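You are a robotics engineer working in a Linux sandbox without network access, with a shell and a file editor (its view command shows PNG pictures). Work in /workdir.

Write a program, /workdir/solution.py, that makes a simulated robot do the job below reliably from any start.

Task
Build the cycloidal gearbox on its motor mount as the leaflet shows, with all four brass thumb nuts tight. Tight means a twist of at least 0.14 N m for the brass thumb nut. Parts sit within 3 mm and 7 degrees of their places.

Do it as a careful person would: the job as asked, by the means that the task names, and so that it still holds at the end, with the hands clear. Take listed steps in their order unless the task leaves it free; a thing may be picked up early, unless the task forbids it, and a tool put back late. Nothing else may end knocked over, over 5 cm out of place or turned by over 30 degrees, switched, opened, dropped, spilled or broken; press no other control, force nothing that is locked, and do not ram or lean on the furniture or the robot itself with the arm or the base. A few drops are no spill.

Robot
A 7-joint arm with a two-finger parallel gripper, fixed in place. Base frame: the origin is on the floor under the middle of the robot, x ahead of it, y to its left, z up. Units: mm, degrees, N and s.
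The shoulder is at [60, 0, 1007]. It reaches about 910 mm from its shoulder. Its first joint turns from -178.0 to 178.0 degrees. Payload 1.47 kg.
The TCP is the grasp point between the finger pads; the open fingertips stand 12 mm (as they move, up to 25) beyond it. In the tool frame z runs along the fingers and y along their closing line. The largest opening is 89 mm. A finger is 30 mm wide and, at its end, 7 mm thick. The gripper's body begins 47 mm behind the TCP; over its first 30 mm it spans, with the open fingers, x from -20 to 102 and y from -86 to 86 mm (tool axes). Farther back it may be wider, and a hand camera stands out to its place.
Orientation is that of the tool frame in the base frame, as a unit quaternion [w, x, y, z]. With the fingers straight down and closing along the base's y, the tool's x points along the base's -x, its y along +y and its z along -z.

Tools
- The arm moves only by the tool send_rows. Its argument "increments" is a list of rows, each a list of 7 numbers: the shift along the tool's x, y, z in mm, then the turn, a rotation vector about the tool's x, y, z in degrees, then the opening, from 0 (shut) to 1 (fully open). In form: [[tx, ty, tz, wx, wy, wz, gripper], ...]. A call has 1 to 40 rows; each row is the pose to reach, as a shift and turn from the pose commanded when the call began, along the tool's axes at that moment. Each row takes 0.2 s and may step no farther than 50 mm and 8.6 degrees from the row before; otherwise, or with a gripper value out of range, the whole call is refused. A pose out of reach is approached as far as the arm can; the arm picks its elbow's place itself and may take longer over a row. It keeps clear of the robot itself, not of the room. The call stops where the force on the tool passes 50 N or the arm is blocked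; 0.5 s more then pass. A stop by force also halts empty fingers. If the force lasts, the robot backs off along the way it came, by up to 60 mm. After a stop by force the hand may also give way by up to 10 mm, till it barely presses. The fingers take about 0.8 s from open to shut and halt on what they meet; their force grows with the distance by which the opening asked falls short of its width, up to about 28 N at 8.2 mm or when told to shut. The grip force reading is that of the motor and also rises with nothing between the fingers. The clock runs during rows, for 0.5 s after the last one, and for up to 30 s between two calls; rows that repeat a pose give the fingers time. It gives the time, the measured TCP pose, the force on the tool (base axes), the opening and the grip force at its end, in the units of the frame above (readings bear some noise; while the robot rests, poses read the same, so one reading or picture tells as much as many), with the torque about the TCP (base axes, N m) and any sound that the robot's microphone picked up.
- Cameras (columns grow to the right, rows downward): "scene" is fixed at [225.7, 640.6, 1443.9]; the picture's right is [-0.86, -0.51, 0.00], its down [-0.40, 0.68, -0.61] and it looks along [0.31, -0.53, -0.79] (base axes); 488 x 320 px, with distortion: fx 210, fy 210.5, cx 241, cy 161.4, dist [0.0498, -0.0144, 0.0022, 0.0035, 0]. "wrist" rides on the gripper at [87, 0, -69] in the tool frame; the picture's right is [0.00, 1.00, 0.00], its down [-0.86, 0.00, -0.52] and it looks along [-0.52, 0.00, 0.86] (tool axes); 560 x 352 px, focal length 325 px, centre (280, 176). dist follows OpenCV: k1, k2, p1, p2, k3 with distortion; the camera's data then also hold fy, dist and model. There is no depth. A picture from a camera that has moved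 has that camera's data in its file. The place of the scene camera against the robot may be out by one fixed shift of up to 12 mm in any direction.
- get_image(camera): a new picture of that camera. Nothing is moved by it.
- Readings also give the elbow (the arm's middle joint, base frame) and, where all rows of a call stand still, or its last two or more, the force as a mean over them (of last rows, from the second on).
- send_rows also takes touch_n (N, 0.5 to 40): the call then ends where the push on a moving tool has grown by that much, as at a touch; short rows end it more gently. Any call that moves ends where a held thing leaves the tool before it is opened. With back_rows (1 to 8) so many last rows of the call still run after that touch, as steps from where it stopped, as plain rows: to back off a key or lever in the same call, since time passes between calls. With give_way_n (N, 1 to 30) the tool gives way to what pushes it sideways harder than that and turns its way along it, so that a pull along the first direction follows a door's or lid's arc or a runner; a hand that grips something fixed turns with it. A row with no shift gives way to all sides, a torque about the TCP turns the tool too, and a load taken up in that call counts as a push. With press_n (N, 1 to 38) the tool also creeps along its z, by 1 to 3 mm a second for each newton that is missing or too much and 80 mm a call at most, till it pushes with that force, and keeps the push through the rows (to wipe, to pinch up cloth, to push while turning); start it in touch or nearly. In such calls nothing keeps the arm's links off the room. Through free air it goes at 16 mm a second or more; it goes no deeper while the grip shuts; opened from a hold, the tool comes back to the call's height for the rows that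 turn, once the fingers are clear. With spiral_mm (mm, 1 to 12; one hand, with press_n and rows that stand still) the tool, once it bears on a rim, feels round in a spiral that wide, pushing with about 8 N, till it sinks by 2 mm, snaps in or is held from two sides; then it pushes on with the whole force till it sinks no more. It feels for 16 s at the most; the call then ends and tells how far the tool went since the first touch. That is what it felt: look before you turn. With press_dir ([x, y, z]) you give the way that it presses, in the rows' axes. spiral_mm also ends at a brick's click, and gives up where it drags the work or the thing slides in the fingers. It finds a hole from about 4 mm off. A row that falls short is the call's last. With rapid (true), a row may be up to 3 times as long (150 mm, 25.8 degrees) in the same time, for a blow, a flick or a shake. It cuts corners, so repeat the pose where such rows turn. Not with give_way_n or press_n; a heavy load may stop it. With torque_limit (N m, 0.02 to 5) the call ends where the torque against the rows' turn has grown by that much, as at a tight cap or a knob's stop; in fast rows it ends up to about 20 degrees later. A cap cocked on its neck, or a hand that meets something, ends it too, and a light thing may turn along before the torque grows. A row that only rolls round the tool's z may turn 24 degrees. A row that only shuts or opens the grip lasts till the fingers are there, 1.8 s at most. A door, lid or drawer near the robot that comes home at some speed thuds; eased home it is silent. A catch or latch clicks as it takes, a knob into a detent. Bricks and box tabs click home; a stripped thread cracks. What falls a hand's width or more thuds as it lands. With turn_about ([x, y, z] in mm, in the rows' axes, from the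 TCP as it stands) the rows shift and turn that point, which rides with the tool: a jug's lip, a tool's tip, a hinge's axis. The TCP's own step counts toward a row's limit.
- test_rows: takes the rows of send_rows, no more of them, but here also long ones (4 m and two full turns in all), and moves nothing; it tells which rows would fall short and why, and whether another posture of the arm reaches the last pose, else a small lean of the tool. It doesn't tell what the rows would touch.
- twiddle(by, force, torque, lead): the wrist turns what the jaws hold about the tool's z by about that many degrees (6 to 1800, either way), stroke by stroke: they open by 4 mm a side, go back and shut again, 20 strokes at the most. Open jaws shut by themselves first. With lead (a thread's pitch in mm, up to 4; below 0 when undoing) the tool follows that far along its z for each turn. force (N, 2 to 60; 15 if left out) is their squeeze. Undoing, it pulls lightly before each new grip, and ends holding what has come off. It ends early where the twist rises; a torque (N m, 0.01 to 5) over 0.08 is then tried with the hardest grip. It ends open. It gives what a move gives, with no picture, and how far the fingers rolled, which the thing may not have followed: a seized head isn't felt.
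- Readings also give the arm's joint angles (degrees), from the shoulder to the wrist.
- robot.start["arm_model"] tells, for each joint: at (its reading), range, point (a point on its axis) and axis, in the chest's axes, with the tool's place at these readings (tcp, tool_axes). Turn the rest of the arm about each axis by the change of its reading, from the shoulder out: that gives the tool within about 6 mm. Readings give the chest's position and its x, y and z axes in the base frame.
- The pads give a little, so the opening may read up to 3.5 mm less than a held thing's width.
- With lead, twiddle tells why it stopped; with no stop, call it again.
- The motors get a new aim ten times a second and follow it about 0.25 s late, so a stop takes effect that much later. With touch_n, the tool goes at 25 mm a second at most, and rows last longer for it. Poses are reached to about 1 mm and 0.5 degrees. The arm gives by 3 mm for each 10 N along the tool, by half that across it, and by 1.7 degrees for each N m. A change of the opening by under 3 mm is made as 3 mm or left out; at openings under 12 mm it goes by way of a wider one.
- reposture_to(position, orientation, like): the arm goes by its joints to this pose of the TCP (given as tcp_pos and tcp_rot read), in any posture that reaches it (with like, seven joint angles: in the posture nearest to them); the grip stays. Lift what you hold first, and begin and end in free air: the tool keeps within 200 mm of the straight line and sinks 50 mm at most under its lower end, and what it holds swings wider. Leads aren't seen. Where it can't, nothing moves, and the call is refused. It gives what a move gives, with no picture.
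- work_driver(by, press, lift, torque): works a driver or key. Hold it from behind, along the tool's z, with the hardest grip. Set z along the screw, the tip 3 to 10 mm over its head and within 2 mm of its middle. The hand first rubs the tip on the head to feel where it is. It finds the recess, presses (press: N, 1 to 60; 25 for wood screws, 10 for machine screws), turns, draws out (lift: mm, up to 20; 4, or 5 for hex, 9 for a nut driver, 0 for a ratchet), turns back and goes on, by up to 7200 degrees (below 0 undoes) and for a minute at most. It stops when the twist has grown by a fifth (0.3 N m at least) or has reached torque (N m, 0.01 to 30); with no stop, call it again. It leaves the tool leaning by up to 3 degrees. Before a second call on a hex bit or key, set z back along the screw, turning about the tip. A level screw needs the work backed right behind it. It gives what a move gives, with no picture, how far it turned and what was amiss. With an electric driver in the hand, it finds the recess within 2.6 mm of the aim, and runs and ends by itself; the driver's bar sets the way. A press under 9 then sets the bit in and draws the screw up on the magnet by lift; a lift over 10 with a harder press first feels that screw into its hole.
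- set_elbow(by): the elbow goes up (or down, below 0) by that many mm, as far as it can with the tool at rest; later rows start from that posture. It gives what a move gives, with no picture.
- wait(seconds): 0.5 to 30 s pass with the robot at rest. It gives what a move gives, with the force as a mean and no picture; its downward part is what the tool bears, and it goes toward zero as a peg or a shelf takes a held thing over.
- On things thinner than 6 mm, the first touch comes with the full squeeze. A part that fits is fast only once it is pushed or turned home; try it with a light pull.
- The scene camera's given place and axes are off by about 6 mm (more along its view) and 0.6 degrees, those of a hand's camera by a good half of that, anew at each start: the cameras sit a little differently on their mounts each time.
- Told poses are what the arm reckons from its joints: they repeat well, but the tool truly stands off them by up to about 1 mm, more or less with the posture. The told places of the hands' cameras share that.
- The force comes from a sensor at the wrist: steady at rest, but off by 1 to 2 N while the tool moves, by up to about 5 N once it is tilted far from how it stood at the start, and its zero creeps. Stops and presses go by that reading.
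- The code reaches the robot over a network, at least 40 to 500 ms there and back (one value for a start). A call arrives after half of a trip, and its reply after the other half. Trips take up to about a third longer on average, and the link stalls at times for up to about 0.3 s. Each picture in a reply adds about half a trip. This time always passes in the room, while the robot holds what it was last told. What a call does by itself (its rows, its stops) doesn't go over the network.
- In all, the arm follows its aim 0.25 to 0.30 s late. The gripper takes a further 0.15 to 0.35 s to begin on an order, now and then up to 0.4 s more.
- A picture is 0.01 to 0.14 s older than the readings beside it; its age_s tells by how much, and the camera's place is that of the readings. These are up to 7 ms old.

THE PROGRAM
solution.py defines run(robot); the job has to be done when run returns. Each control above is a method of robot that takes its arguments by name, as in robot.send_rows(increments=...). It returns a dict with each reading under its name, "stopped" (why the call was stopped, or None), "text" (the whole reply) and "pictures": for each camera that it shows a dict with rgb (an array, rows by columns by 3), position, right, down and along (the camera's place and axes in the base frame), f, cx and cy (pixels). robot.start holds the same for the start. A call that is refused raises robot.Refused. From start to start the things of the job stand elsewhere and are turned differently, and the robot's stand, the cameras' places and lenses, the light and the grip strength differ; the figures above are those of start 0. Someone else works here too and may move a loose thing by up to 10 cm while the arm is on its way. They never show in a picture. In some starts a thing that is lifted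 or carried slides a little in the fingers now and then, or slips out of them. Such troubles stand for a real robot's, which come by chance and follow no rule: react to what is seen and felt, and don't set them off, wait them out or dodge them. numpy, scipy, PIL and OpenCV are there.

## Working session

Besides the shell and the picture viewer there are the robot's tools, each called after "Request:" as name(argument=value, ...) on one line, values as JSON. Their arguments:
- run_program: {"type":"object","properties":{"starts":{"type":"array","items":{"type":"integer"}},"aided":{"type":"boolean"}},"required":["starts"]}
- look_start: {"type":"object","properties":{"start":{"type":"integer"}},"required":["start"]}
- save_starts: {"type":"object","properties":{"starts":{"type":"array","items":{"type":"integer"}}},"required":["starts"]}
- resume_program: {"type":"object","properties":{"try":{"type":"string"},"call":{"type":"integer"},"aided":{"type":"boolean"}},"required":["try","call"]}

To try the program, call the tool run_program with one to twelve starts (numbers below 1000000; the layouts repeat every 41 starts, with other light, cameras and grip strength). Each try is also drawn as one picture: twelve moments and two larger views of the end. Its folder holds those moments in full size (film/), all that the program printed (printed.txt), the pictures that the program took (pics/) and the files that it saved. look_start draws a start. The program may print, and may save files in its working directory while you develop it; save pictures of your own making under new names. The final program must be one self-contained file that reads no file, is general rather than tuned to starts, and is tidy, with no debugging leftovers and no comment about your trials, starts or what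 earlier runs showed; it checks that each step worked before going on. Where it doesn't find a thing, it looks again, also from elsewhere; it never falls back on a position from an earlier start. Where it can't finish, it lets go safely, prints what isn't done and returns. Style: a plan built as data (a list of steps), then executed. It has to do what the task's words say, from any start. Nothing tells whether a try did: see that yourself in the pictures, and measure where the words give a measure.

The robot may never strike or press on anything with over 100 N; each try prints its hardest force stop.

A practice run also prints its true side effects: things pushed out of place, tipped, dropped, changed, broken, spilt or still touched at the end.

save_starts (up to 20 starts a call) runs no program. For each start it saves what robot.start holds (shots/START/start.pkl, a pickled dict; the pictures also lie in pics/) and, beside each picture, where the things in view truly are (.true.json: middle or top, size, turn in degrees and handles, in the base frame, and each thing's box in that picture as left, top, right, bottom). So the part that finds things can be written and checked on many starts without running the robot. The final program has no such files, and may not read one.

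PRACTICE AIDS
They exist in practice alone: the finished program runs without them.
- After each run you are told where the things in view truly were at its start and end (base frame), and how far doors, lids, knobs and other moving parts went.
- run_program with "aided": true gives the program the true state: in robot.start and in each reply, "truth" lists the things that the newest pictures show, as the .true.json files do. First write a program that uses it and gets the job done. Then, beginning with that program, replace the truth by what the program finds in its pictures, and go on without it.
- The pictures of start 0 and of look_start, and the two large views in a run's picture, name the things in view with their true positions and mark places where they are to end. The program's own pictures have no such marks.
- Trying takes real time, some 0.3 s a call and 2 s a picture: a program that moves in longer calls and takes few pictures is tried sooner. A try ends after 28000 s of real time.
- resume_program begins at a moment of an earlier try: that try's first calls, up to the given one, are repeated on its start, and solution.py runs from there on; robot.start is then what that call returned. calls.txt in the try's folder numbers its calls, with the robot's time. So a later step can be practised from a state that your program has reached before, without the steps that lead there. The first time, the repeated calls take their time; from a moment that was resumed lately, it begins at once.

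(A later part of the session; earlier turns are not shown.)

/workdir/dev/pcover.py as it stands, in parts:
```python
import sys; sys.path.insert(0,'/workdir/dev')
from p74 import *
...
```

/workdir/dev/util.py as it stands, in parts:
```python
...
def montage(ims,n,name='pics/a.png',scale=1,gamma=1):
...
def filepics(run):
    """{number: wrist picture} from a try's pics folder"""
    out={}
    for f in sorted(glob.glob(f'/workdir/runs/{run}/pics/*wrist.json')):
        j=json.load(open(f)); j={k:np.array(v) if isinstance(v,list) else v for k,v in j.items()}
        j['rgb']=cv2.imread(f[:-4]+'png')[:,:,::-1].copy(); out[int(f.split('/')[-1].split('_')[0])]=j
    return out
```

Request:
run_program(starts=[82,83,84,85,86,87,88,89,90,91,92,93], aided=false)

```text
start 82: the program ran to its end; ended at 2046 s after 537 calls; force stops 0; side effects: none; picture: runs/048_start82/film.png
truly, at the start (base frame, mm): red cam middle [458.0, 152.0, 744.0], turned -142.0 degrees; orange lobed disc middle [367.0, 331.0, 744.0], turned 175.0 degrees; blue cam middle [509.0, 276.0, 744.0], turned 24.0 degrees; bronze bush middle [590.0, 286.0, 744.0], turned 125.0 degrees; teal lobed disc middle [655.0, 340.0, 744.0], turned 115.0 degrees; steel ring pin middle [364.0, 610.0, 768.0], turned -47.0 degrees; steel ring pin middle [384.0, 588.0, 768.0], turned -47.0 degrees; steel ring pin middle [404.0, 566.0, 768.0], turned -47.0 degrees; steel ring pin middle [425.0, 544.0, 768.0], turned -47.0 degrees; steel ring pin middle [387.0, 632.0, 768.0], turned -47.0 degrees; steel ring pin middle [408.0, 610.0, 768.0], turned -47.0 degrees; steel ring pin middle [428.0, 588.0, 768.0], turned -47.0 degrees; steel ring pin middle [448.0, 566.0, 768.0], turned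 -47.0 degrees; dark output flange middle [450.0, 238.0, 766.0], turned -44.0 degrees; square gearbox cover middle [341.0, 488.0, 752.0], turned -34.0 degrees; brass thumb nut middle [478.0, 677.0, 747.0], turned -33.0 degrees
truly, at the end (base frame, mm): steel ring pin middle [521.0, 348.0, 813.0], turned -110.0 degrees; steel ring pin middle [498.0, 357.0, 813.0], turned -81.0 degrees; steel ring pin middle [489.0, 380.0, 813.0], turned -81.0 degrees; steel ring pin middle [521.0, 412.0, 813.0], turned -90.0 degrees; steel ring pin middle [544.0, 402.0, 813.0], turned -80.0 degrees; steel ring pin middle [553.0, 380.0, 813.0], turned -80.0 degrees; steel ring pin middle [544.0, 357.0, 813.0], turned -130.0 degrees; dark output flange middle [521.0, 380.0, 830.0], turned -45.0 degrees; square gearbox cover middle [521.0, 380.0, 840.0], turned -45.0 degrees; brass thumb nut middle [521.0, 436.0, 845.0], turned -81.0 degrees; brass thumb nut middle [465.0, 380.0, 845.0], turned -21.0 degrees; brass thumb nut middle [578.0, 380.0, 845.0], turned 87.0 degrees; brass thumb nut middle [521.0, 323.0, 845.0], turned -8.0 degrees; gearbox leaflet middle [784.0, 513.0, 873.0], turned -48.0 degrees; wooden pin block middle [406.0, 588.0, 750.0], turned -47.0 degrees; black relay middle [870.0, 99.0, 757.0], turned 47.0 degrees
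The gearbox is built and its four thumb nuts are tight.

start 83: the program ran to its end; ended at 2315 s after 549 calls; force stops 0; side effects: none; picture: runs/048_start83/film.png
truly, at the start (base frame, mm): red cam middle [578.0, 241.0, 744.0], turned 102.0 degrees; bronze bush middle [234.0, 384.0, 744.0], turned -142.0 degrees; orange lobed disc middle [447.0, 98.0, 744.0], turned -130.0 degrees; blue cam middle [509.0, 454.0, 744.0], turned -85.0 degrees; bronze bush middle [534.0, 319.0, 744.0], turned -17.0 degrees; teal lobed disc middle [441.0, 247.0, 744.0], turned 65.0 degrees; steel ring pin middle [236.0, 600.0, 768.0], turned -49.0 degrees; steel ring pin middle [256.0, 578.0, 768.0], turned -49.0 degrees; steel ring pin middle [276.0, 555.0, 768.0], turned -49.0 degrees; steel ring pin middle [296.0, 533.0, 768.0], turned -49.0 degrees; steel ring pin middle [260.0, 622.0, 768.0], turned -49.0 degrees; steel ring pin middle [280.0, 599.0, 768.0], turned -49.0 degrees; steel ring pin middle [300.0, 577.0, 768.0], turned -49.0 degrees; steel ring pin middle [320.0, 554.0, 768.0], turned -49.0 degrees; dark output flange middle [328.0, 308.0, 766.0], turned 37.0 degrees; square gearbox cover middle [160.0, 466.0, 752.0], turned -150.0 degrees
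truly, at the end (base frame, mm): steel ring pin middle [415.0, 383.0, 813.0], turned -120.0 degrees; steel ring pin middle [392.0, 392.0, 813.0], turned -81.0 degrees; steel ring pin middle [383.0, 415.0, 813.0], turned -81.0 degrees; steel ring pin middle [392.0, 438.0, 813.0], turned -139.0 degrees; steel ring pin middle [415.0, 447.0, 813.0], turned -100.0 degrees; steel ring pin middle [438.0, 438.0, 813.0], turned -80.0 degrees; steel ring pin middle [447.0, 415.0, 813.0], turned -80.0 degrees; steel ring pin middle [438.0, 392.0, 813.0], turned -126.0 degrees; dark output flange middle [415.0, 415.0, 830.0], turned 112.0 degrees; square gearbox cover middle [415.0, 415.0, 840.0], turned -135.0 degrees; brass thumb nut middle [472.0, 415.0, 845.0], turned -106.0 degrees; brass thumb nut middle [359.0, 415.0, 845.0], turned -139.0 degrees; brass thumb nut middle [415.0, 359.0, 845.0], turned 173.0 degrees; brass thumb nut middle [415.0, 472.0, 845.0], turned -38.0 degrees; wooden pin block middle [278.0, 577.0, 750.0], turned -49.0 degrees; gearbox leaflet middle [675.0, 526.0, 873.0], turned -36.0 degrees
fit bronze bush 1: the fingers hold nothing
The gearbox is built and its four thumb nuts are tight.

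start 84: the program ran to its end; ended at 2840 s after 677 calls; force stops 5, the hardest at 52 N; side effects: none; picture: runs/048_start84/film.png
truly, at the start (base frame, mm): red cam middle [559.0, -426.0, 744.0], turned -95.0 degrees; bronze bush middle [720.0, -157.0, 744.0], turned 71.0 degrees; orange lobed disc middle [713.0, -339.0, 744.0], turned 167.0 degrees; blue cam middle [479.0, -277.0, 744.0], turned -172.0 degrees; bronze bush middle [540.0, -167.0, 744.0], turned 44.0 degrees; teal lobed disc middle [582.0, -295.0, 744.0], turned 59.0 degrees; steel ring pin middle [724.0, 21.0, 768.0], turned -102.0 degrees; steel ring pin middle [718.0, -9.0, 768.0], turned -102.0 degrees; steel ring pin middle [712.0, -38.0, 768.0], turned -102.0 degrees; steel ring pin middle [706.0, -68.0, 768.0], turned -102.0 degrees; steel ring pin middle [756.0, 14.0, 768.0], turned -102.0 degrees; steel ring pin middle [750.0, -15.0, 768.0], turned -102.0 degrees; steel ring pin middle [744.0, -45.0, 768.0], turned -102.0 degrees; steel ring pin middle [737.0, -74.0, 768.0], turned -102.0 degrees; dark output flange middle [726.0, -226.0, 766.0], turned 100.0 degrees; square gearbox cover middle [516.0, 150.0, 752.0], turned 112.0 degrees
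truly, at the end (base frame, mm): steel ring pin middle [614.0, -122.0, 813.0], turned -133.0 degrees; steel ring pin middle [605.0, -100.0, 813.0], turned -126.0 degrees; steel ring pin middle [614.0, -77.0, 813.0], turned -115.0 degrees; steel ring pin middle [637.0, -68.0, 813.0], turned -100.0 degrees; steel ring pin middle [660.0, -122.0, 813.0], turned -127.0 degrees; steel ring pin middle [637.0, -132.0, 813.0], turned -170.0 degrees; dark output flange middle [637.0, -100.0, 830.0], turned 115.0 degrees; square gearbox cover middle [637.0, -100.0, 840.0], turned 90.0 degrees; brass thumb nut middle [677.0, -140.0, 845.0], turned -82.0 degrees; brass thumb nut middle [597.0, -60.0, 845.0], turned 63.0 degrees; brass thumb nut middle [597.0, -140.0, 845.0], turned 139.0 degrees; brass thumb nut middle [677.0, -60.0, 845.0], turned -137.0 degrees; wooden pin block middle [731.0, -27.0, 750.0], turned -102.0 degrees; gearbox leaflet middle [940.0, -37.0, 873.0], turned -80.0 degrees; black relay middle [685.0, -545.0, 757.0], turned 2.0 degrees
fit red cam: the fingers hold nothing
fit orange disc: the fingers hold nothing
fit orange disc: the fingers hold nothing
fit orange disc: the arm did not get to [ 640. -100.  892.  180.   -1.]: stopped in row 3: the force on the tool passed its limit at 50 N (the readings are from after the stop); the commanded pose is now the measured one
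fit orange disc: the arm did not get to [ 640. -100.  893.  180.   -1.]: stopped in row 3: the force on the tool passed its limit at 50 N (the readings are from after the stop); the commanded pose is now the measured one
fit orange disc: the arm did not get to [ 640. -100.  893.  180.   -1.]: stopped in row 3: the force on the tool passed its limit at 52 N (the readings are from after the stop); the commanded pose is now the measured one
fit orange disc: the arm did not get to [ 638. -100.  888.  180.   -1.]: stopped in row 2: the force on the tool passed its limit at 52 N (the readings are from after the stop); the commanded pose is now the measured one
fit orange disc: the arm did not get to [ 635. -100.  885.  180.    0.]: stopped in row 2: the force on the tool passed its limit at 50 N (the readings are from after the stop); the commanded pose is now the measured one
fit orange disc: the fingers hold nothing
fit cover: the fingers hold nothing
screw on thumb nut 1: the thumb nut is no longer between the fingers
The gearbox is built and its four thumb nuts are tight.

start 85: the program ran to its end; ended at 2333 s after 525 calls; force stops 0; side effects: none; picture: runs/048_start85/film.png
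truly, at the start (base frame, mm): red cam middle [393.0, -199.0, 744.0], turned 90.0 degrees; bronze bush middle [640.0, -422.0, 744.0], turned -95.0 degrees; orange lobed disc middle [378.0, -411.0, 744.0], turned -34.0 degrees; blue cam middle [516.0, -290.0, 744.0], turned 111.0 degrees; bronze bush middle [632.0, -226.0, 744.0], turned 168.0 degrees; teal lobed disc middle [529.0, -440.0, 744.0], turned -43.0 degrees; steel ring pin middle [571.0, 137.0, 768.0], turned -75.0 degrees; steel ring pin middle [579.0, 108.0, 768.0], turned -75.0 degrees; steel ring pin middle [587.0, 79.0, 768.0], turned -75.0 degrees; steel ring pin middle [594.0, 50.0, 768.0], turned -75.0 degrees; steel ring pin middle [602.0, 146.0, 768.0], turned -75.0 degrees; steel ring pin middle [610.0, 117.0, 768.0], turned -75.0 degrees; steel ring pin middle [618.0, 88.0, 768.0], turned -75.0 degrees; steel ring pin middle [625.0, 59.0, 768.0], turned -75.0 degrees; dark output flange middle [679.0, -163.0, 766.0], turned 149.0 degrees; square gearbox cover middle [447.0, 68.0, 752.0], turned -88.0 degrees
truly, at the end (base frame, mm): steel ring pin middle [514.0, -172.0, 813.0], turned -135.0 degrees; steel ring pin middle [505.0, -150.0, 813.0], turned 47.0 degrees; steel ring pin middle [514.0, -127.0, 813.0], turned 35.0 degrees; steel ring pin middle [569.0, -150.0, 813.0], turned 36.0 degrees; steel ring pin middle [560.0, -173.0, 813.0], turned 36.0 degrees; steel ring pin middle [537.0, -182.0, 813.0], turned -9.0 degrees; dark output flange middle [537.0, -150.0, 830.0], turned 169.0 degrees; square gearbox cover middle [537.0, -150.0, 840.0], turned -90.0 degrees; brass thumb nut middle [497.0, -190.0, 845.0], turned 160.0 degrees; brass thumb nut middle [577.0, -190.0, 845.0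], turned -126.0 degrees; brass thumb nut middle [577.0, -110.0, 845.0], turned 106.0 degrees; brass thumb nut middle [497.0, -110.0, 845.0], turned 172.0 degrees; gearbox leaflet middle [840.0, -218.0, 873.0], turned -93.0 degrees; wooden pin block middle [598.0, 98.0, 750.0], turned -75.0 degrees
The gearbox is built and its four thumb nuts are tight.

start 86: the program ran to its end; ended at 2193 s after 520 calls; force stops 0; side effects: none; picture: runs/048_start86/film.png
truly, at the start (base frame, mm): red cam middle [633.0, 228.0, 744.0], turned -29.0 degrees; bronze bush middle [622.0, 286.0, 744.0], turned -111.0 degrees; orange lobed disc middle [768.0, 283.0, 744.0], turned -144.0 degrees; blue cam middle [477.0, 62.0, 744.0], turned -65.0 degrees; bronze bush middle [567.0, 339.0, 744.0], turned 66.0 degrees; teal lobed disc middle [596.0, 420.0, 744.0], turned 77.0 degrees; steel ring pin middle [286.0, 580.0, 768.0], turned -58.0 degrees; steel ring pin middle [302.0, 554.0, 768.0], turned -58.0 degrees; steel ring pin middle [318.0, 529.0, 768.0], turned -58.0 degrees; steel ring pin middle [333.0, 503.0, 768.0], turned -58.0 degrees; steel ring pin middle [313.0, 597.0, 768.0], turned -58.0 degrees; steel ring pin middle [329.0, 571.0, 768.0], turned -58.0 degrees; steel ring pin middle [345.0, 546.0, 768.0], turned -58.0 degrees; steel ring pin middle [361.0, 520.0, 768.0], turned -58.0 degrees; dark output flange middle [601.0, 133.0, 766.0], turned 9.0 degrees; square gearbox cover middle [203.0, 466.0, 752.0], turned -61.0 degrees
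truly, at the end (base frame, mm): steel ring pin middle [450.0, 348.0, 813.0], turned -131.0 degrees; steel ring pin middle [428.0, 357.0, 813.0], turned -81.0 degrees; steel ring pin middle [418.0, 380.0, 813.0], turned -93.0 degrees; steel ring pin middle [483.0, 380.0, 813.0], turned -80.0 degrees; steel ring pin middle [473.0, 357.0, 813.0], turned -127.0 degrees; dark output flange middle [451.0, 379.0, 830.0], turned 59.0 degrees; square gearbox cover middle [451.0, 380.0, 840.0], turned -45.0 degrees; brass thumb nut middle [394.0, 380.0, 845.0], turned -139.0 degrees; brass thumb nut middle [450.0, 436.0, 845.0], turned -5.0 degrees; brass thumb nut middle [450.0, 323.0, 845.0], turned 82.0 degrees; brass thumb nut middle [507.0, 380.0, 845.0], turned 77.0 degrees; wooden pin block middle [323.0, 550.0, 750.0], turned -58.0 degrees; gearbox leaflet middle [666.0, 619.0, 873.0], turned -47.0 degrees; black relay middle [799.0, 99.0, 757.0], turned 47.0 degrees
The gearbox is built and its four thumb nuts are tight.

start 87: the program ran to its end; ended at 2783 s after 595 calls; force stops 0; side effects: none; picture: runs/048_start87/film.png
truly, at the start (base frame, mm): red cam middle [579.0, 436.0, 744.0], turned -163.0 degrees; bronze bush middle [696.0, 311.0, 744.0], turned -67.0 degrees; orange lobed disc middle [569.0, 331.0, 744.0], turned -112.0 degrees; blue cam middle [714.0, 431.0, 744.0], turned 108.0 degrees; bronze bush middle [715.0, 494.0, 744.0], turned -6.0 degrees; teal lobed disc middle [776.0, 335.0, 744.0], turned 62.0 degrees; dark output flange middle [522.0, 608.0, 766.0], turned -73.0 degrees; square gearbox cover middle [328.0, 428.0, 752.0], turned -74.0 degrees; brass thumb nut middle [467.0, 335.0, 747.0], turned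 -24.0 degrees; brass thumb nut middle [615.0, 392.0, 747.0], turned -160.0 degrees; wooden pin block middle [296.0, 620.0, 750.0], turned -34.0 degrees
truly, at the end (base frame, mm): steel ring pin middle [486.0, 454.0, 813.0], turned -110.0 degrees; steel ring pin middle [463.0, 463.0, 813.0], turned -83.0 degrees; steel ring pin middle [454.0, 486.0, 813.0], turned -80.0 degrees; steel ring pin middle [463.0, 508.0, 813.0], turned -126.0 degrees; steel ring pin middle [518.0, 486.0, 813.0], turned -80.0 degrees; steel ring pin middle [508.0, 463.0, 813.0], turned -130.0 degrees; dark output flange middle [486.0, 486.0, 830.0], turned -97.0 degrees; square gearbox cover middle [486.0, 486.0, 840.0], turned -45.0 degrees; brass thumb nut middle [486.0, 542.0, 845.0], turned -30.0 degrees; brass thumb nut middle [486.0, 429.0, 845.0], turned -140.0 degrees; brass thumb nut middle [429.0, 486.0, 845.0], turned 177.0 degrees; wooden pin block middle [296.0, 620.0, 750.0], turned -34.0 degrees; gearbox leaflet middle [630.0, 769.0, 873.0], turned -42.0 degrees; black relay middle [834.0, 205.0, 757.0], turned 47.0 degrees
The gearbox is built and its four thumb nuts are tight.

start 88: the program ran to its end; ended at 2449 s after 537 calls; force stops 0; side effects: none; picture: runs/048_start88/film.png
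truly, at the start (base frame, mm): red cam middle [671.0, 339.0, 744.0], turned 127.0 degrees; bronze bush middle [562.0, 68.0, 744.0], turned -25.0 degrees; orange lobed disc middle [654.0, 182.0, 744.0], turned 154.0 degrees; blue cam middle [673.0, 58.0, 744.0], turned -37.0 degrees; bronze bush middle [767.0, 121.0, 744.0], turned 128.0 degrees; teal lobed disc middle [459.0, 151.0, 744.0], turned 99.0 degrees; dark output flange middle [703.0, 264.0, 766.0], turned -37.0 degrees; square gearbox cover middle [325.0, 329.0, 752.0], turned 171.0 degrees; brass thumb nut middle [428.0, 259.0, 747.0], turned 56.0 degrees; brass thumb nut middle [539.0, 169.0, 747.0], turned -104.0 degrees; brass thumb nut middle [199.0, 409.0, 747.0], turned -145.0 degrees; brass thumb nut middle [629.0, 357.0, 747.0], turned 98.0 degrees
truly, at the end (base frame, mm): steel ring pin middle [521.0, 277.0, 813.0], turned -132.0 degrees; steel ring pin middle [499.0, 286.0, 813.0], turned -80.0 degrees; steel ring pin middle [544.0, 332.0, 813.0], turned -80.0 degrees; steel ring pin middle [553.0, 309.0, 813.0], turned -81.0 degrees; steel ring pin middle [544.0, 286.0, 813.0], turned -125.0 degrees; dark output flange middle [521.0, 309.0, 830.0], turned -44.0 degrees; square gearbox cover middle [521.0, 309.0, 840.0], turned 135.0 degrees; brass thumb nut middle [521.0, 366.0, 845.0], turned -168.0 degrees; brass thumb nut middle [465.0, 309.0, 845.0], turned -98.0 degrees; brass thumb nut middle [521.0, 252.0, 845.0], turned 163.0 degrees; brass thumb nut middle [578.0, 309.0, 845.0], turned 119.0 degrees; wooden pin block middle [456.0, 480.0, 750.0], turned -73.0 degrees; gearbox leaflet middle [719.0, 494.0, 873.0], turned -45.0 degrees
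fit bronze bush 1: the fingers hold nothing
The gearbox is built and its four thumb nuts are tight.

start 89: the program ran to its end; ended at 2106 s after 617 calls; force stops 0; side effects: none; picture: runs/048_start89/film.png
truly, at the start (base frame, mm): red cam middle [819.0, 162.0, 744.0], turned -68.0 degrees; bronze bush middle [764.0, 322.0, 744.0], turned -34.0 degrees; orange lobed disc middle [684.0, 297.0, 744.0], turned 122.0 degrees; blue cam middle [851.0, 284.0, 744.0], turned 1.0 degrees; bronze bush middle [590.0, 202.0, 744.0], turned 91.0 degrees; teal lobed disc middle [626.0, 128.0, 744.0], turned 18.0 degrees; steel ring pin middle [461.0, 502.0, 768.0], turned -60.0 degrees; steel ring pin middle [476.0, 476.0, 768.0], turned -60.0 degrees; steel ring pin middle [491.0, 450.0, 768.0], turned -60.0 degrees; steel ring pin middle [474.0, 544.0, 768.0], turned -60.0 degrees; steel ring pin middle [489.0, 518.0, 768.0], turned -60.0 degrees; steel ring pin middle [504.0, 492.0, 768.0], turned -60.0 degrees; steel ring pin middle [519.0, 466.0, 768.0], turned -60.0 degrees; dark output flange middle [682.0, 510.0, 766.0], turned -128.0 degrees; square gearbox cover middle [460.0, 319.0, 752.0], turned 102.0 degrees; brass thumb nut middle [354.0, 521.0, 747.0], turned -111.0 degrees
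truly, at the end (base frame, mm): steel ring pin middle [592.0, 348.0, 813.0], turned -110.0 degrees; steel ring pin middle [569.0, 357.0, 813.0], turned -80.0 degrees; steel ring pin middle [560.0, 380.0, 813.0], turned -80.0 degrees; steel ring pin middle [614.0, 402.0, 813.0], turned -80.0 degrees; steel ring pin middle [624.0, 380.0, 813.0], turned -81.0 degrees; steel ring pin middle [614.0, 357.0, 813.0], turned -126.0 degrees; dark output flange middle [591.0, 380.0, 830.0], turned -146.0 degrees; square gearbox cover middle [591.0, 380.0, 840.0], turned 45.0 degrees; brass thumb nut middle [592.0, 436.0, 845.0], turned -155.0 degrees; brass thumb nut middle [535.0, 380.0, 845.0], turned 158.0 degrees; brass thumb nut middle [592.0, 323.0, 845.0], turned 147.0 degrees; brass thumb nut middle [648.0, 380.0, 845.0], turned 61.0 degrees; wooden pin block middle [482.0, 497.0, 750.0], turned -60.0 degrees; gearbox leaflet middle [753.0, 646.0, 873.0], turned -46.0 degrees
fit bronze bush 2: the fingers hold nothing
The gearbox is built and its four thumb nuts are tight.

start 90: the program ran to its end; ended at 2176 s after 525 calls; force stops 0; side effects: none; picture: runs/048_start90/film.png
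truly, at the start (base frame, mm): bronze bush middle [284.0, 284.0, 744.0], turned 146.0 degrees; orange lobed disc middle [475.0, 434.0, 744.0], turned 59.0 degrees; blue cam middle [475.0, 47.0, 744.0], turned -103.0 degrees; bronze bush middle [442.0, 278.0, 744.0], turned 145.0 degrees; teal lobed disc middle [566.0, 115.0, 744.0], turned 171.0 degrees; dark output flange middle [516.0, 219.0, 766.0], turned -157.0 degrees; square gearbox cover middle [171.0, 411.0, 752.0], turned 49.0 degrees; brass thumb nut middle [256.0, 238.0, 747.0], turned 130.0 degrees; brass thumb nut middle [482.0, 332.0, 747.0], turned 20.0 degrees; brass thumb nut middle [288.0, 362.0, 747.0], turned -134.0 degrees; brass thumb nut middle [194.0, 530.0, 747.0], turned -74.0 degrees
truly, at the end (base frame, mm): steel ring pin middle [380.0, 348.0, 813.0], turned -151.0 degrees; steel ring pin middle [357.0, 357.0, 813.0], turned -83.0 degrees; steel ring pin middle [348.0, 380.0, 813.0], turned -82.0 degrees; steel ring pin middle [357.0, 402.0, 813.0], turned -125.0 degrees; steel ring pin middle [380.0, 412.0, 813.0], turned -99.0 degrees; steel ring pin middle [402.0, 403.0, 813.0], turned -90.0 degrees; steel ring pin middle [412.0, 380.0, 813.0], turned -91.0 degrees; steel ring pin middle [402.0, 357.0, 813.0], turned -135.0 degrees; dark output flange middle [380.0, 380.0, 830.0], turned -146.0 degrees; square gearbox cover middle [380.0, 380.0, 840.0], turned 45.0 degrees; brass thumb nut middle [380.0, 323.0, 845.0], turned 96.0 degrees; brass thumb nut middle [323.0, 380.0, 845.0], turned 61.0 degrees; brass thumb nut middle [380.0, 436.0, 845.0], turned 27.0 degrees; brass thumb nut middle [436.0, 380.0, 845.0], turned -134.0 degrees; wooden pin block middle [305.0, 566.0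, 750.0], turned -75.0 degrees; gearbox leaflet middle [569.0, 604.0, 873.0], turned -55.0 degrees
The gearbox is built and its four thumb nuts are tight.

start 91: the program ran to its end; ended at 2689 s after 525 calls; force stops 0; side effects: none; picture: runs/048_start91/film.png
truly, at the start (base frame, mm): red cam middle [609.0, 353.0, 744.0], turned -11.0 degrees; bronze bush middle [436.0, 146.0, 744.0], turned -32.0 degrees; orange lobed disc middle [704.0, 173.0, 744.0], turned -179.0 degrees; blue cam middle [526.0, 218.0, 744.0], turned 174.0 degrees; bronze bush middle [484.0, 109.0, 744.0], turned -40.0 degrees; teal lobed disc middle [521.0, 17.0, 744.0], turned -41.0 degrees; steel ring pin middle [317.0, 501.0, 768.0], turned -21.0 degrees; steel ring pin middle [345.0, 491.0, 768.0], turned -21.0 degrees; steel ring pin middle [373.0, 480.0, 768.0], turned -21.0 degrees; steel ring pin middle [401.0, 469.0, 768.0], turned -21.0 degrees; steel ring pin middle [328.0, 531.0, 768.0], turned -21.0 degrees; steel ring pin middle [356.0, 520.0, 768.0], turned -21.0 degrees; steel ring pin middle [384.0, 510.0, 768.0], turned -21.0 degrees; steel ring pin middle [412.0, 499.0, 768.0], turned -21.0 degrees; dark output flange middle [648.0, 242.0, 766.0], turned -50.0 degrees; square gearbox cover middle [359.0, 286.0, 752.0], turned 158.0 degrees
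truly, at the end (base frame, mm): steel ring pin middle [486.0, 312.0, 813.0], turned -80.0 degrees; steel ring pin middle [463.0, 322.0, 813.0], turned 80.0 degrees; steel ring pin middle [454.0, 344.0, 813.0], turned 80.0 degrees; steel ring pin middle [463.0, 367.0, 813.0], turned 35.0 degrees; steel ring pin middle [486.0, 376.0, 813.0], turned -90.0 degrees; steel ring pin middle [508.0, 367.0, 813.0], turned 80.0 degrees; steel ring pin middle [518.0, 344.0, 813.0], turned 80.0 degrees; steel ring pin middle [508.0, 322.0, 813.0], turned 35.0 degrees; dark output flange middle [486.0, 344.0, 830.0], turned -45.0 degrees; square gearbox cover middle [486.0, 344.0, 840.0], turned 135.0 degrees; brass thumb nut middle [429.0, 344.0, 845.0], turned -176.0 degrees; brass thumb nut middle [486.0, 288.0, 845.0], turned 7.0 degrees; brass thumb nut middle [486.0, 401.0, 845.0], turned 54.0 degrees; brass thumb nut middle [542.0, 344.0, 845.0], turned 39.0 degrees; wooden pin block middle [364.0, 500.0, 750.0], turned -21.0 degrees; gearbox leaflet middle [720.0, 554.0, 873.0], turned -39.0 degrees
screw on thumb nut 4: the fingers hold nothing
The gearbox is built and its four thumb nuts are tight.

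start 92: the program ran to its end; ended at 2807 s after 650 calls; force stops 0; side effects: none; picture: runs/048_start92/film.png
truly, at the start (base frame, mm): red cam middle [837.0, 255.0, 744.0], turned -7.0 degrees; bronze bush middle [658.0, 269.0, 744.0], turned 48.0 degrees; orange lobed disc middle [427.0, 202.0, 744.0], turned -81.0 degrees; blue cam middle [551.0, 455.0, 744.0], turned 19.0 degrees; bronze bush middle [536.0, 225.0, 744.0], turned -123.0 degrees; teal lobed disc middle [624.0, 71.0, 744.0], turned -91.0 degrees; steel ring pin middle [387.0, 563.0, 768.0], turned -46.0 degrees; steel ring pin middle [408.0, 541.0, 768.0], turned -46.0 degrees; steel ring pin middle [429.0, 520.0, 768.0], turned -46.0 degrees; steel ring pin middle [450.0, 498.0, 768.0], turned -46.0 degrees; steel ring pin middle [410.0, 585.0, 768.0], turned -46.0 degrees; steel ring pin middle [431.0, 564.0, 768.0], turned -46.0 degrees; steel ring pin middle [452.0, 542.0, 768.0], turned -46.0 degrees; steel ring pin middle [473.0, 521.0, 768.0], turned -46.0 degrees; dark output flange middle [606.0, 179.0, 766.0], turned 64.0 degrees; square gearbox cover middle [380.0, 408.0, 752.0], turned -4.0 degrees
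truly, at the end (base frame, mm): steel ring pin middle [557.0, 312.0, 813.0], turned -111.0 degrees; steel ring pin middle [534.0, 322.0, 813.0], turned -81.0 degrees; steel ring pin middle [524.0, 344.0, 813.0], turned -81.0 degrees; dark output flange middle [557.0, 344.0, 830.0], turned 55.0 degrees; square gearbox cover middle [557.0, 345.0, 840.0], turned -45.0 degrees; brass thumb nut middle [613.0, 344.0, 845.0], turned -49.0 degrees; brass thumb nut middle [556.0, 401.0, 845.0], turned 155.0 degrees; brass thumb nut middle [556.0, 288.0, 845.0], turned -135.0 degrees; brass thumb nut middle [500.0, 344.0, 845.0], turned 4.0 degrees; wooden pin block middle [430.0, 541.0, 750.0], turned -46.0 degrees; gearbox leaflet middle [805.0, 544.0, 873.0], turned -45.0 degrees; black relay middle [905.0, 64.0, 757.0], turned 47.0 degrees
fit red cam: the fingers hold nothing
screw on thumb nut 1: the fingers hold nothing
screw on thumb nut 2: the fingers hold nothing
The gearbox is built and its four thumb nuts are tight.

start 93: the program ran to its end; ended at 2725 s after 566 calls; force stops 0; side effects: none; picture: runs/048_start93/film.png
truly, at the start (base frame, mm): bronze bush middle [640.0, 111.0, 744.0], turned -108.0 degrees; orange lobed disc middle [550.0, 86.0, 744.0], turned 61.0 degrees; bronze bush middle [403.0, 242.0, 744.0], turned 5.0 degrees; teal lobed disc middle [485.0, 202.0, 744.0], turned -166.0 degrees; dark output flange middle [571.0, 322.0, 766.0], turned 101.0 degrees; square gearbox cover middle [197.0, 473.0, 752.0], turned -155.0 degrees; brass thumb nut middle [225.0, 248.0, 747.0], turned 45.0 degrees; brass thumb nut middle [352.0, 267.0, 747.0], turned 36.0 degrees
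truly, at the end (base frame, mm): steel ring pin middle [415.0, 312.0, 813.0], turned -131.0 degrees; steel ring pin middle [438.0, 367.0, 813.0], turned -90.0 degrees; steel ring pin middle [447.0, 344.0, 813.0], turned -90.0 degrees; steel ring pin middle [438.0, 322.0, 813.0], turned -125.0 degrees; dark output flange middle [415.0, 345.0, 830.0], turned 109.0 degrees; square gearbox cover middle [416.0, 345.0, 840.0], turned 135.0 degrees; brass thumb nut middle [415.0, 288.0, 845.0], turned 3.0 degrees; brass thumb nut middle [359.0, 344.0, 845.0], turned -140.0 degrees; brass thumb nut middle [472.0, 344.0, 845.0], turned -37.0 degrees; wooden pin block middle [321.0, 546.0, 750.0], turned -65.0 degrees; gearbox leaflet middle [618.0, 571.0, 873.0], turned -53.0 degrees
fit bronze bush 1: the fingers hold nothing
The gearbox is built and its four thumb nuts are tight.
```

```bash
cd /workdir && cmp solution.py dev/final_048.py && echo same; ls runs/048_start84 runs/048_start84/film; grep -n "" runs/048_start84/calls.txt | sed -n 85,215p | cut -c1-200
```

```text
same
runs/048_start84:
calls.txt
film
film.png
pics
printed.txt
solution.py

runs/048_start84/film:
00_0s.png
01_62s.png
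02_130s.png
03_231s.png
04_369s.png
05_567s.png
06_831s.png
07_1022s.png
08_1315s.png
09_1806s.png
10_2318s.png
11_2840s.png
85:85 208.8 s send_rows
86:86 212.5 s send_rows
87:87 212.7 s get_image
88:88 215.5 s send_rows
89:89 218.8 s send_rows
90:90 220.1 s send_rows
91:91 221.7 s send_rows
92:92 223.8 s send_rows
93:93 228.3 s send_rows
94:94 229.7 s send_rows
95:95 231.5 s send_rows
96:96 235.1 s send_rows
97:97 237.7 s send_rows
98:98 239.6 s send_rows
99:99 243.6 s send_rows
100:100 246.1 s send_rows
101:101 248.1 s send_rows
102:102 249.7 s send_rows
103:103 252.3 s send_rows
104:104 254.3 s send_rows
105:105 255.5 s send_rows
106:106 257.7 s send_rows
107:107 260.9 s send_rows
108:108 261.1 s get_image
109:109 263.7 s send_rows
110:110 267.0 s send_rows
111:111 269.1 s send_rows
112:112 270.7 s send_rows
113:113 272.3 s send_rows
114:114 274.2 s send_rows
115:115 277.4 s send_rows
116:116 279.3 s send_rows
117:117 281.6 s send_rows
118:118 281.9 s get_image
119:119 287.2 s send_rows
120:120 290.2 s send_rows
121:121 290.4 s get_image
122:122 291.9 s send_rows
123:123 296.1 s send_rows
124:124 299.1 s send_rows
125:125 299.4 s get_image
126:126 300.7 s send_rows
127:127 302.5 s send_rows
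128:128 305.1 s send_rows
129:129 305.4 s get_image
130:130 306.8 s send_rows
131:131 310.8 s send_rows
132:132 313.8 s send_rows
133:133 314.0 s get_image
134:134 315.8 s send_rows
135:135 319.9 s send_rows
136:136 320.2 s get_image
137:137 321.4 s send_rows
138:138 324.0 s send_rows
139:139 327.3 s send_rows
140:140 329.6 s send_rows
141:141 331.2 s send_rows
142:142 333.2 s send_rows
143:143 335.0 s send_rows
144:144 338.0 s send_rows
145:145 339.4 s send_rows
146:146 339.6 s get_image
147:147 341.7 s send_rows
148:148 343.3 s send_rows
149:149 345.6 s send_rows
150:150 347.3 s send_rows
151:151 349.0 s send_rows
152:152 350.7 s send_rows
153:153 352.4 s send_rows
154:154 354.1 s send_rows
155:155 355.9 s send_rows
156:156 357.6 s send_rows
157:157 359.4 s send_rows
158:158 361.0 s send_rows
159:159 362.8 s send_rows
160:160 364.4 s send_rows
161:161 366.1 s send_rows
162:162 369.4 s send_rows
163:163 372.2 s send_rows
164:164 372.5 s get_image
165:165 378.4 s send_rows
166:166 380.2 s send_rows
167:167 380.4 s get_image
168:168 384.5 s send_rows
169:169 386.3 s send_rows
170:170 386.6 s get_image
171:171 388.9 s send_rows
172:172 390.6 s send_rows
173:173 390.9 s get_image
174:174 394.0 s send_rows
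175:175 395.9 s send_rows
176:176 396.1 s get_image
177:177 404.2 s send_rows
178:178 406.4 s send_rows
179:179 409.0 s send_rows
180:180 410.9 s send_rows
181:181 412.1 s send_rows
182:182 413.8 s send_rows
183:183 415.4 s send_rows
184:184 417.6 s send_rows
185:185 420.8 s send_rows
186:186 423.2 s send_rows
187:187 424.8 s send_rows
188:188 426.6 s send_rows
189:189 428.6 s send_rows
190:190 430.6 s send_rows
191:191 431.9 s send_rows
192:192 433.6 s send_rows
193:193 435.0 s send_rows
194:194 437.0 s send_rows
195:195 438.8 s send_rows
196:196 441.3 s send_rows
197:197 444.3 s send_rows
198:198 446.1 s send_rows
199:199 446.3 s get_image
200:200 450.4 s send_rows
201:201 452.2 s send_rows
202:202 452.4 s get_image
203:203 455.8 s send_rows
204:204 457.6 s send_rows
205:205 457.8 s get_image
206:206 461.1 s send_rows
207:207 462.9 s send_rows
208:208 463.1 s get_image
209:209 475.7 s send_rows
210:210 478.8 s send_rows
211:211 479.0 s get_image
212:212 480.3 s send_rows
213:213 485.2 s send_rows
214:214 487.9 s send_rows
215:215 488.1 s get_image
```

View /workdir/runs/048_start84/film.png

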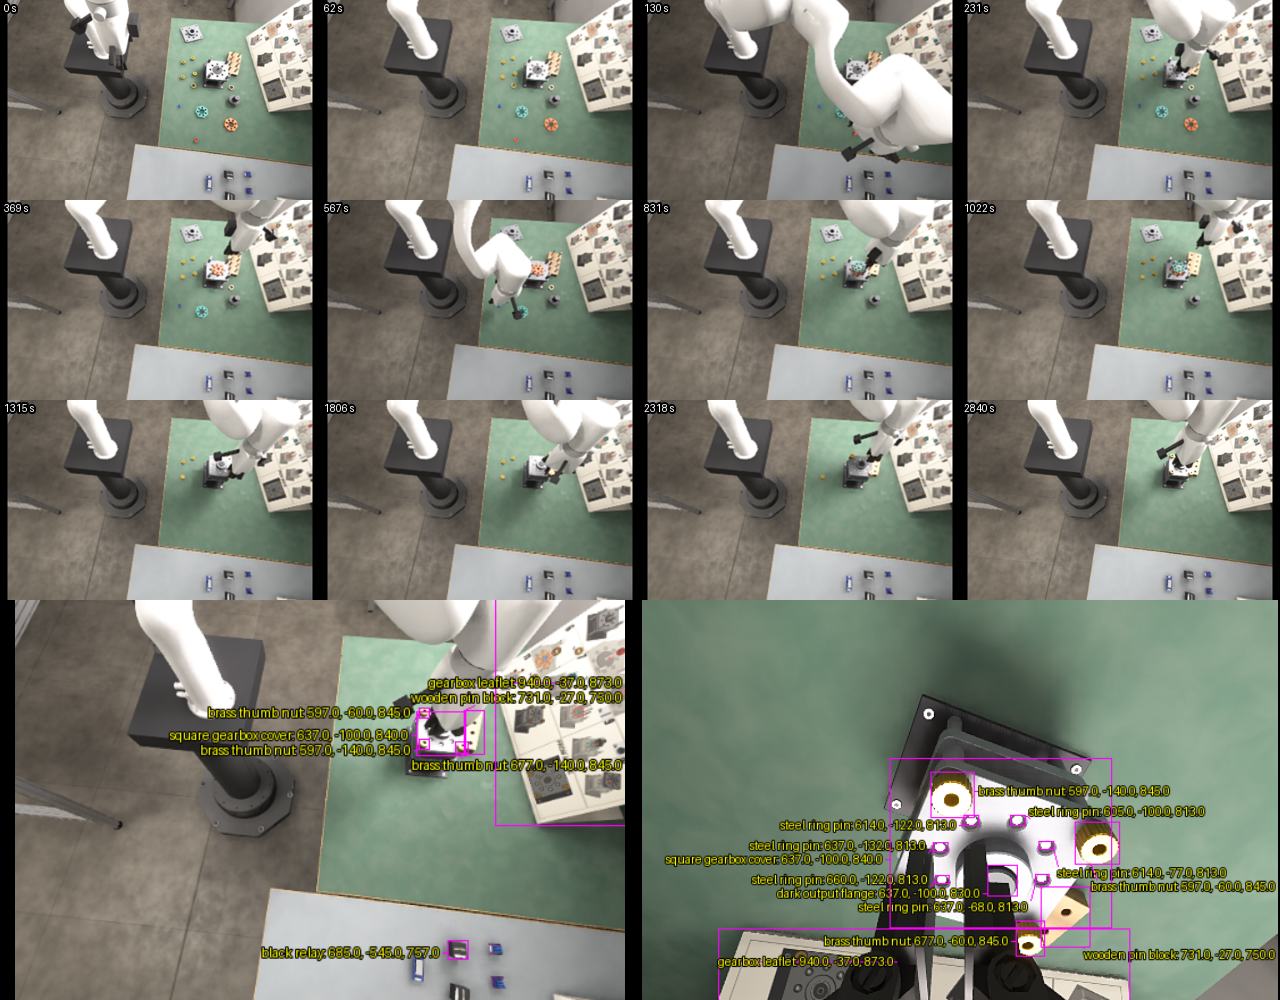

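View /workdir/runs/048_start87/film.png

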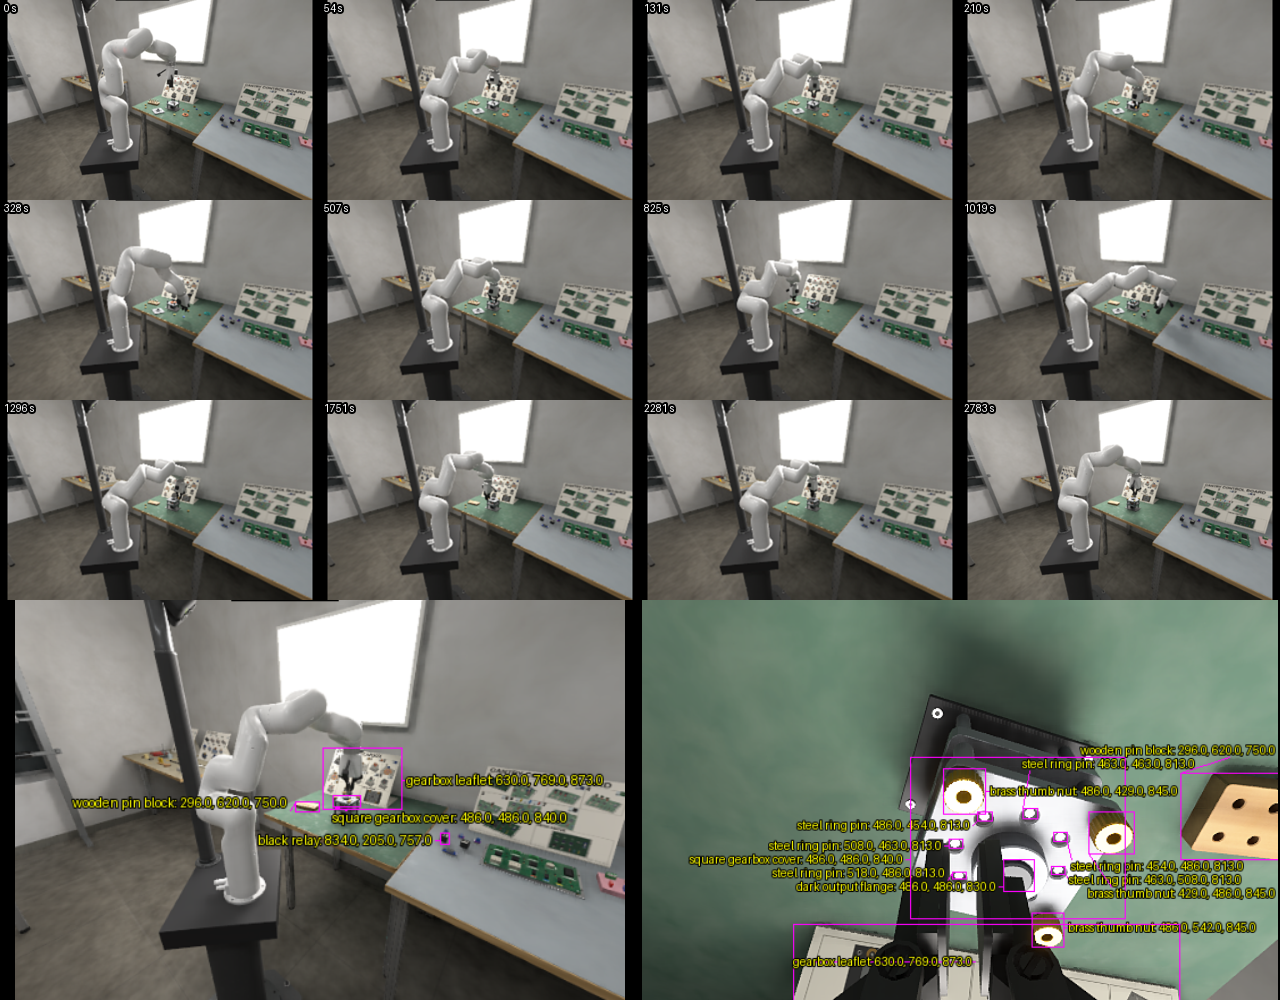

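```bash
cd /workdir && sed -n 215,300p runs/048_start84/calls.txt | tr '\n' ';' | sed 's/ s send_rows//g'; echo; cat dev/util.py | head -60; cat dev/rec.py; ls dev/*.py; ls runs/048_start84/pics | grep png | tr '\n' ' '
```

```text
215 488.1 s get_image;216 489.5;217 491.4;218 494.4;219 494.7 s get_image;220 496.1;221 500.9;222 503.9;223 504.1 s get_image;224 505.7;225 511.1;226 511.3 s get_image;227 514.0;228 517.2;229 519.3;230 520.9;231 523.1;232 526.5;233 527.9;234 528.2 s get_image;235 530.2;236 531.9;237 534.5;238 535.7;239 536.9;240 538.1;241 539.2;242 545.1;243 546.5;244 547.7;245 549.4;246 551.3;247 552.9;248 555.6;249 557.5;250 558.9;251 560.7;252 564.4;253 564.7 s get_image;254 567.5;255 570.8;256 572.2;257 573.8;258 577.2;259 579.0;260 581.9;261 583.3;262 585.1;263 588.8;264 591.4;265 592.5;266 597.4;267 598.7;268 600.7;269 602.2;270 604.9;271 606.8;272 608.1;273 610.7;274 614.1;275 614.4 s get_image;276 617.2;277 620.5;278 622.0;279 623.6;280 625.6;281 628.2;282 629.6;283 631.6;284 635.0;285 637.6;286 638.8;287 643.5;288 644.9;289 646.9;290 648.5;291 651.1;292 653.0;293 654.3;294 656.6;295 659.6;296 659.9 s get_image;297 662.7;298 666.0;299 668.1;300 669.6;
import pickle, numpy as np, cv2, json, glob
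from scipy.spatial.transform import Rotation as Rot
np.set_printoptions(suppress=True,precision=3,linewidth=180)
def ray(p,u,v):
    K=np.array([[p['f'],0,p['cx']],[0,p.get('fy',p['f']),p['cy']],[0,0,1]])
    x,y=cv2.undistortPoints(np.array([[[u,v]]],float),K,np.array(p.get('dist',np.zeros(5)))).ravel()
    return p['right']*x+p['down']*y+p['along']
def onz(p,u,v,z):
    r=ray(p,u,v); return p['position']+r*(z-p['position'][2])/r[2]
def load(f,cam='wrist'):
    r,l=pickle.load(open(f,'rb')); return r['pictures'][cam],l
def montage(ims,n,name='pics/a.png',scale=1,gamma=1):
    ims=[np.dstack([i]*3) if i.ndim==2 else i for i in ims]
    ims=[cv2.resize(i,None,fx=scale,fy=scale,interpolation=cv2.INTER_CUBIC if scale>1 else cv2.INTER_AREA) for i in ims]
    h=max(i.shape[0] for i in ims); w=max(i.shape[1] for i in ims)
    ims=[np.pad(i,((0,h-i.shape[0]),(0,w-i.shape[1]),(0,0))) for i in ims]
    while len(ims)%n: ims.append(ims[0]*0)
    m=np.vstack([np.hstack(ims[i:i+n]) for i in range(0,len(ims),n)])
    m=(255*(np.clip(m,0,255)/255.)**gamma).astype(np.uint8)
    cv2.imwrite('/workdir/'+name,m[:,:,::-1])
def rec(run):
    """calls of a try: list of (name, args, reply) with pictures decoded; index = call number"""
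    L=pickle.load(open(f'/workdir/runs/{run}/rec.pkl','rb')); L=[x for x in L if 'refused' not in x[2]]; last=None
    for n,k,r in L:
        if 'tcp_pos' in r: last=r
        else: r['last']=last
        for p in (r.get('pictures') or {}).values(): p['rgb']=cv2.imdecode(p['rgb'],1)
    return L
def truth(L):
    th={}
    for n,k,r in L:
        for x in r.get('truth') or []: th[(x['name'],*x['centre'])]=x
    return list(th.values())

def pics(run):
    """{call number: (wrist picture, last readings)}"""
    return {r['n']:(r['pictures']['wrist'],r['last']) for n,k,r in rec(run) if n=='get_image' and 'wrist' in r['pictures']}
def overlay(view,rows_list,centre,half=40,scale=8,gamma=0.7):
    """zoomed crop round a 3D point with outlines drawn"""
    c=np.round(view.project(np.asarray(centre,float)[None])[0]).astype(int)
    im=np.pad(view.rgb,((200,200),(200,200),(0,0)))[c[1]+200-half:c[1]+200+half,c[0]+200-half:c[0]+200+half]
    im=np.clip(cv2.resize(im,None,fx=scale,fy=scale,interpolation=cv2.INTER_CUBIC),0,255)
    im=np.ascontiguousarray((255*(im/max(im.max(),1))**gamma).astype(np.uint8))
    for rows,col in zip(rows_list,[(255,255,0),(0,255,255),(255,0,255)]):
        for p in (view.project(rows[:,:3])-c+half+0.5)*scale-0.5: cv2.circle(im,(int(round(p[0])),int(round(p[1]))),1,col,-1)
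    return im
def state(run,n): return pickle.load(open(f'/workdir/runs/{run}/state_{n}.pkl','rb'))
def filepics(run):
    """{number: wrist picture} from a try's pics folder"""
    out={}
    for f in sorted(glob.glob(f'/workdir/runs/{run}/pics/*wrist.json')):
        j=json.load(open(f)); j={k:np.array(v) if isinstance(v,list) else v for k,v in j.items()}
        j['rgb']=cv2.imread(f[:-4]+'png')[:,:,::-1].copy(); out[int(f.split('/')[-1].split('_')[0])]=j
    return out


# ---- dev wrapper
import pickle as _pk, time as _tm, traceback as _tb
class _Rec:
    def __init__(s, robot):
        s._r=robot; s.start=robot.start; s.Refused=robot.Refused; s.log=[('start',{},s._slim(robot.start))]; s.n=0
    def _slim(s,r):
        r=dict(r)
        if r.get('pictures'):
            r['pictures']={c:{**p,'rgb':cv2.imencode('.png',np.asarray(p['rgb']))[1]} for c,p in r['pictures'].items()}
        return r
    def __getattr__(s,name):
        def call(**kw):
            try: r=getattr(s._r,name)(**kw)
            except s.Refused as e:
                s.log.append((name,kw,{'refused':str(e)})); dbg('REFUSED',name,e); raise
            s.n+=1; s.log.append((name,kw,{**s._slim(r),'n':s.n}))
            if name!='get_image' and 'tcp_pos' in r:
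                o={k:v for k,v in kw.items() if k not in('increments','position','orientation','like')}
                _LOG.append(f"   #{s.n} {name[:4]} t{r['time_s']} {r['tcp_pos']} F{r['contact_force']} Mz{r['moment'][2]} w{r['width']} j3={r['joint angles'][2]} j7={r['joint angles'][6]} {o or ''} {(r['stopped'] or '').replace('stopped in row','row').replace('the force on the tool changed by as much as was asked','TOUCH').split('; the commanded')[0][:200]}")
            return r
        return call
_LOG=[]; _R=None
def dbg(*a):
    _LOG.append(f"@{_R.n if _R else 0} "+' '.join(str(np.round(x,2)) if isinstance(x,(np.ndarray,float,np.floating)) else str(x) for x in a))
np.set_printoptions(suppress=True,linewidth=200)
_run=run
_KINDS={k.name:k for k in list(globals().values()) if isinstance(k,Kind)}
_RESUME=globals().get('RESUME'); _DONE=[0]
def _dump(job,done):
    b=job.bench; t=lambda L:[(x.kind.name,x.pose,x.score) for x in L if not x.lean]
    _pk.dump(dict(done=done,lens=job.hand.lens,opening=job.hand.opening,bench={**{k:v for k,v in b.__dict__.items() if k not in('grid','fallen')},'things':t(b.things),'built':t(b.built)}),open(f'state_{_R.n}.pkl','wb'))
    dbg('=== state',_R.n,'done',done)
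def _restore(job):
    st=_pk.load(open(f'/workdir/runs/{_RESUME[0]}/state_{_RESUME[1]}.pkl','rb')); _R.n=_RESUME[1]
    job.bench=Bench(st['bench']['mount']); job.bench.__dict__.update(st['bench']); job.hand.lens=st['lens']; job.hand.opening=st['opening']; _DONE[0]=st['done']
    for n in('things','built'): setattr(job.bench,n,[Thing(_KINDS[a],b,c) for a,b,c in st['bench'][n]])
_att=Job.attempt; _print=print
def print(*a): str(a[0]).endswith('dropped') or _print(*[str(x)[:400] if not str(x).startswith(('Trace',' ')) else x for x in a]); dbg('PRINT',*a)
def _attempt(job,step):
    if _RESUME and job.bench is None: _restore(job)
    i=PLAN.index(step) if step in PLAN else 50
    if i<_DONE[0] or i in globals().get('SKIP',()): return True
    dbg('--- step',i,step.what); ok=_att(job,step)
    if job.bench and i in globals().get('DUMP',(1,15)): _dump(job,i+1)
    return ok
Job.attempt=_attempt
def run(robot):
    global _R
    _R=_Rec(robot); t=_tm.time(); c=_tm.process_time()
    try: _run(_R)
    except Exception: _print(_tb.format_exc()[-500:]); dbg(_tb.format_exc())
    finally:
        _pk.dump(_R.log,open('rec.pkl','wb')); open('log.txt','w').write('\n'.join(_LOG)+'\n')
        print('real s',round(_tm.time()-t),'cpu',round(_tm.process_time()-c))
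dev/benches.py
dev/cases.py
dev/chk.py
dev/det.py
dev/dr.py
dev/drops.py
dev/e1.py
dev/e2.py
dev/e3.py
dev/ed.py
dev/endtruth.py
dev/explib.py
dev/f40.py
dev/final_043.py
dev/final_048.py
dev/fl_data.py
dev/fl_eval.py
dev/fl_eval2.py
dev/fl_eval3.py
dev/geo.py
dev/held.py
dev/ins.py
dev/last.py
dev/live.py
dev/m1.py
dev/m2.py
dev/m3.py
dev/m4.py
dev/m5.py
dev/m6.py
dev/m7.py
dev/mv.py
dev/p74.py
dev/pcover.py
dev/plan_all.py
dev/prep.py
dev/propped.py
dev/rec.py
dev/show.py
dev/slips.py
dev/sol.py
dev/sol_old.py
dev/stats.py
dev/strays.py
dev/t_data.py
dev/t_drop.py
dev/t_exp.py
dev/t_ins.py
dev/t_probe.py
dev/t_reach.py
dev/t_short.py
dev/t_slip.py
dev/t_slip2.py
dev/t_survey.py
dev/t_tw2.py
dev/t_tw3.py
dev/t_tw4.py
dev/t_twist.py
dev/t_x.py
dev/track.py
dev/txt.py
dev/util.py
dev/x.py
dev/yaws.py
000_scene.png 000_wrist.png 005_wrist.png 007_wrist.png 010_wrist.png 012_wrist.png 015_wrist.png 017_wrist.png 021_wrist.png 024_wrist.png 026_wrist.png 034_wrist.png 037_wrist.png 040_wrist.png 043_wrist.png 046_wrist.png 049_wrist.png 052_wrist.png 061_wrist.png 065_wrist.png 070_wrist.png 075_wrist.png 080_wrist.png 083_wrist.png 111_wrist.png 136_wrist.png 147_wrist.png 150_wrist.png 155_wrist.png 159_wrist.png 164_wrist.png 167_wrist.png 178_wrist.png 198_wrist.png 201_wrist.png 204_wrist.png 208_wrist.png 211_wrist.png 236_wrist.png 239_wrist.png 243_wrist.png 246_wrist.png 249_wrist.png 254_wrist.png 258_wrist.png 262_wrist.png 266_wrist.png 274_wrist.png 294_wrist.png 318_wrist.png 340_wrist.png 350_wrist.png 363_wrist.png 383_wrist.png 409_wrist.png 434_wrist.png 459_wrist.png 479_wrist.png 500_wrist.png 520_wrist.png 547_wrist.png 551_wrist.png 576_wrist.png 586_wrist.png 589_wrist.png 593_wrist.png 597_wrist.png 601_wrist.png 604_wrist.png 615_wrist.png 629_wrist.png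 670_wrist.png 698_wrist.png 721_wrist.png 
```

```bash
cd /workdir && cat > /tmp/t.py <<'EOF'
import sys; sys.path.insert(0,'/workdir/dev')
from util import *
P=filepics('048_start84')
ims=[]
for n in (147,155,159,164,167,178,198,201,208,211,239,243,246,249,262,274):
    p=P[n]; d=np.array([637,-100,815.])-p['position']; z=d@p['along']; u=int(p['cx']+p['f']*(d@p['right'])/z); v=int(p['cy']+p['f']*(d@p['down'])/z)
    h=int(75*p['f']/z); im=np.pad(p['rgb'],((600,600),(600,600),(0,0)))[v+600-h:v+600+h,u+600-h:u+600+h]
    im=cv2.resize(im,(320,320),interpolation=cv2.INTER_CUBIC); cv2.putText(im,str(n),(5,20),0,0.7,(255,255,0),2); ims.append(im)
montage(ims,4)
EOF
python3 /tmp/t.py
```

```text
(no output)
```

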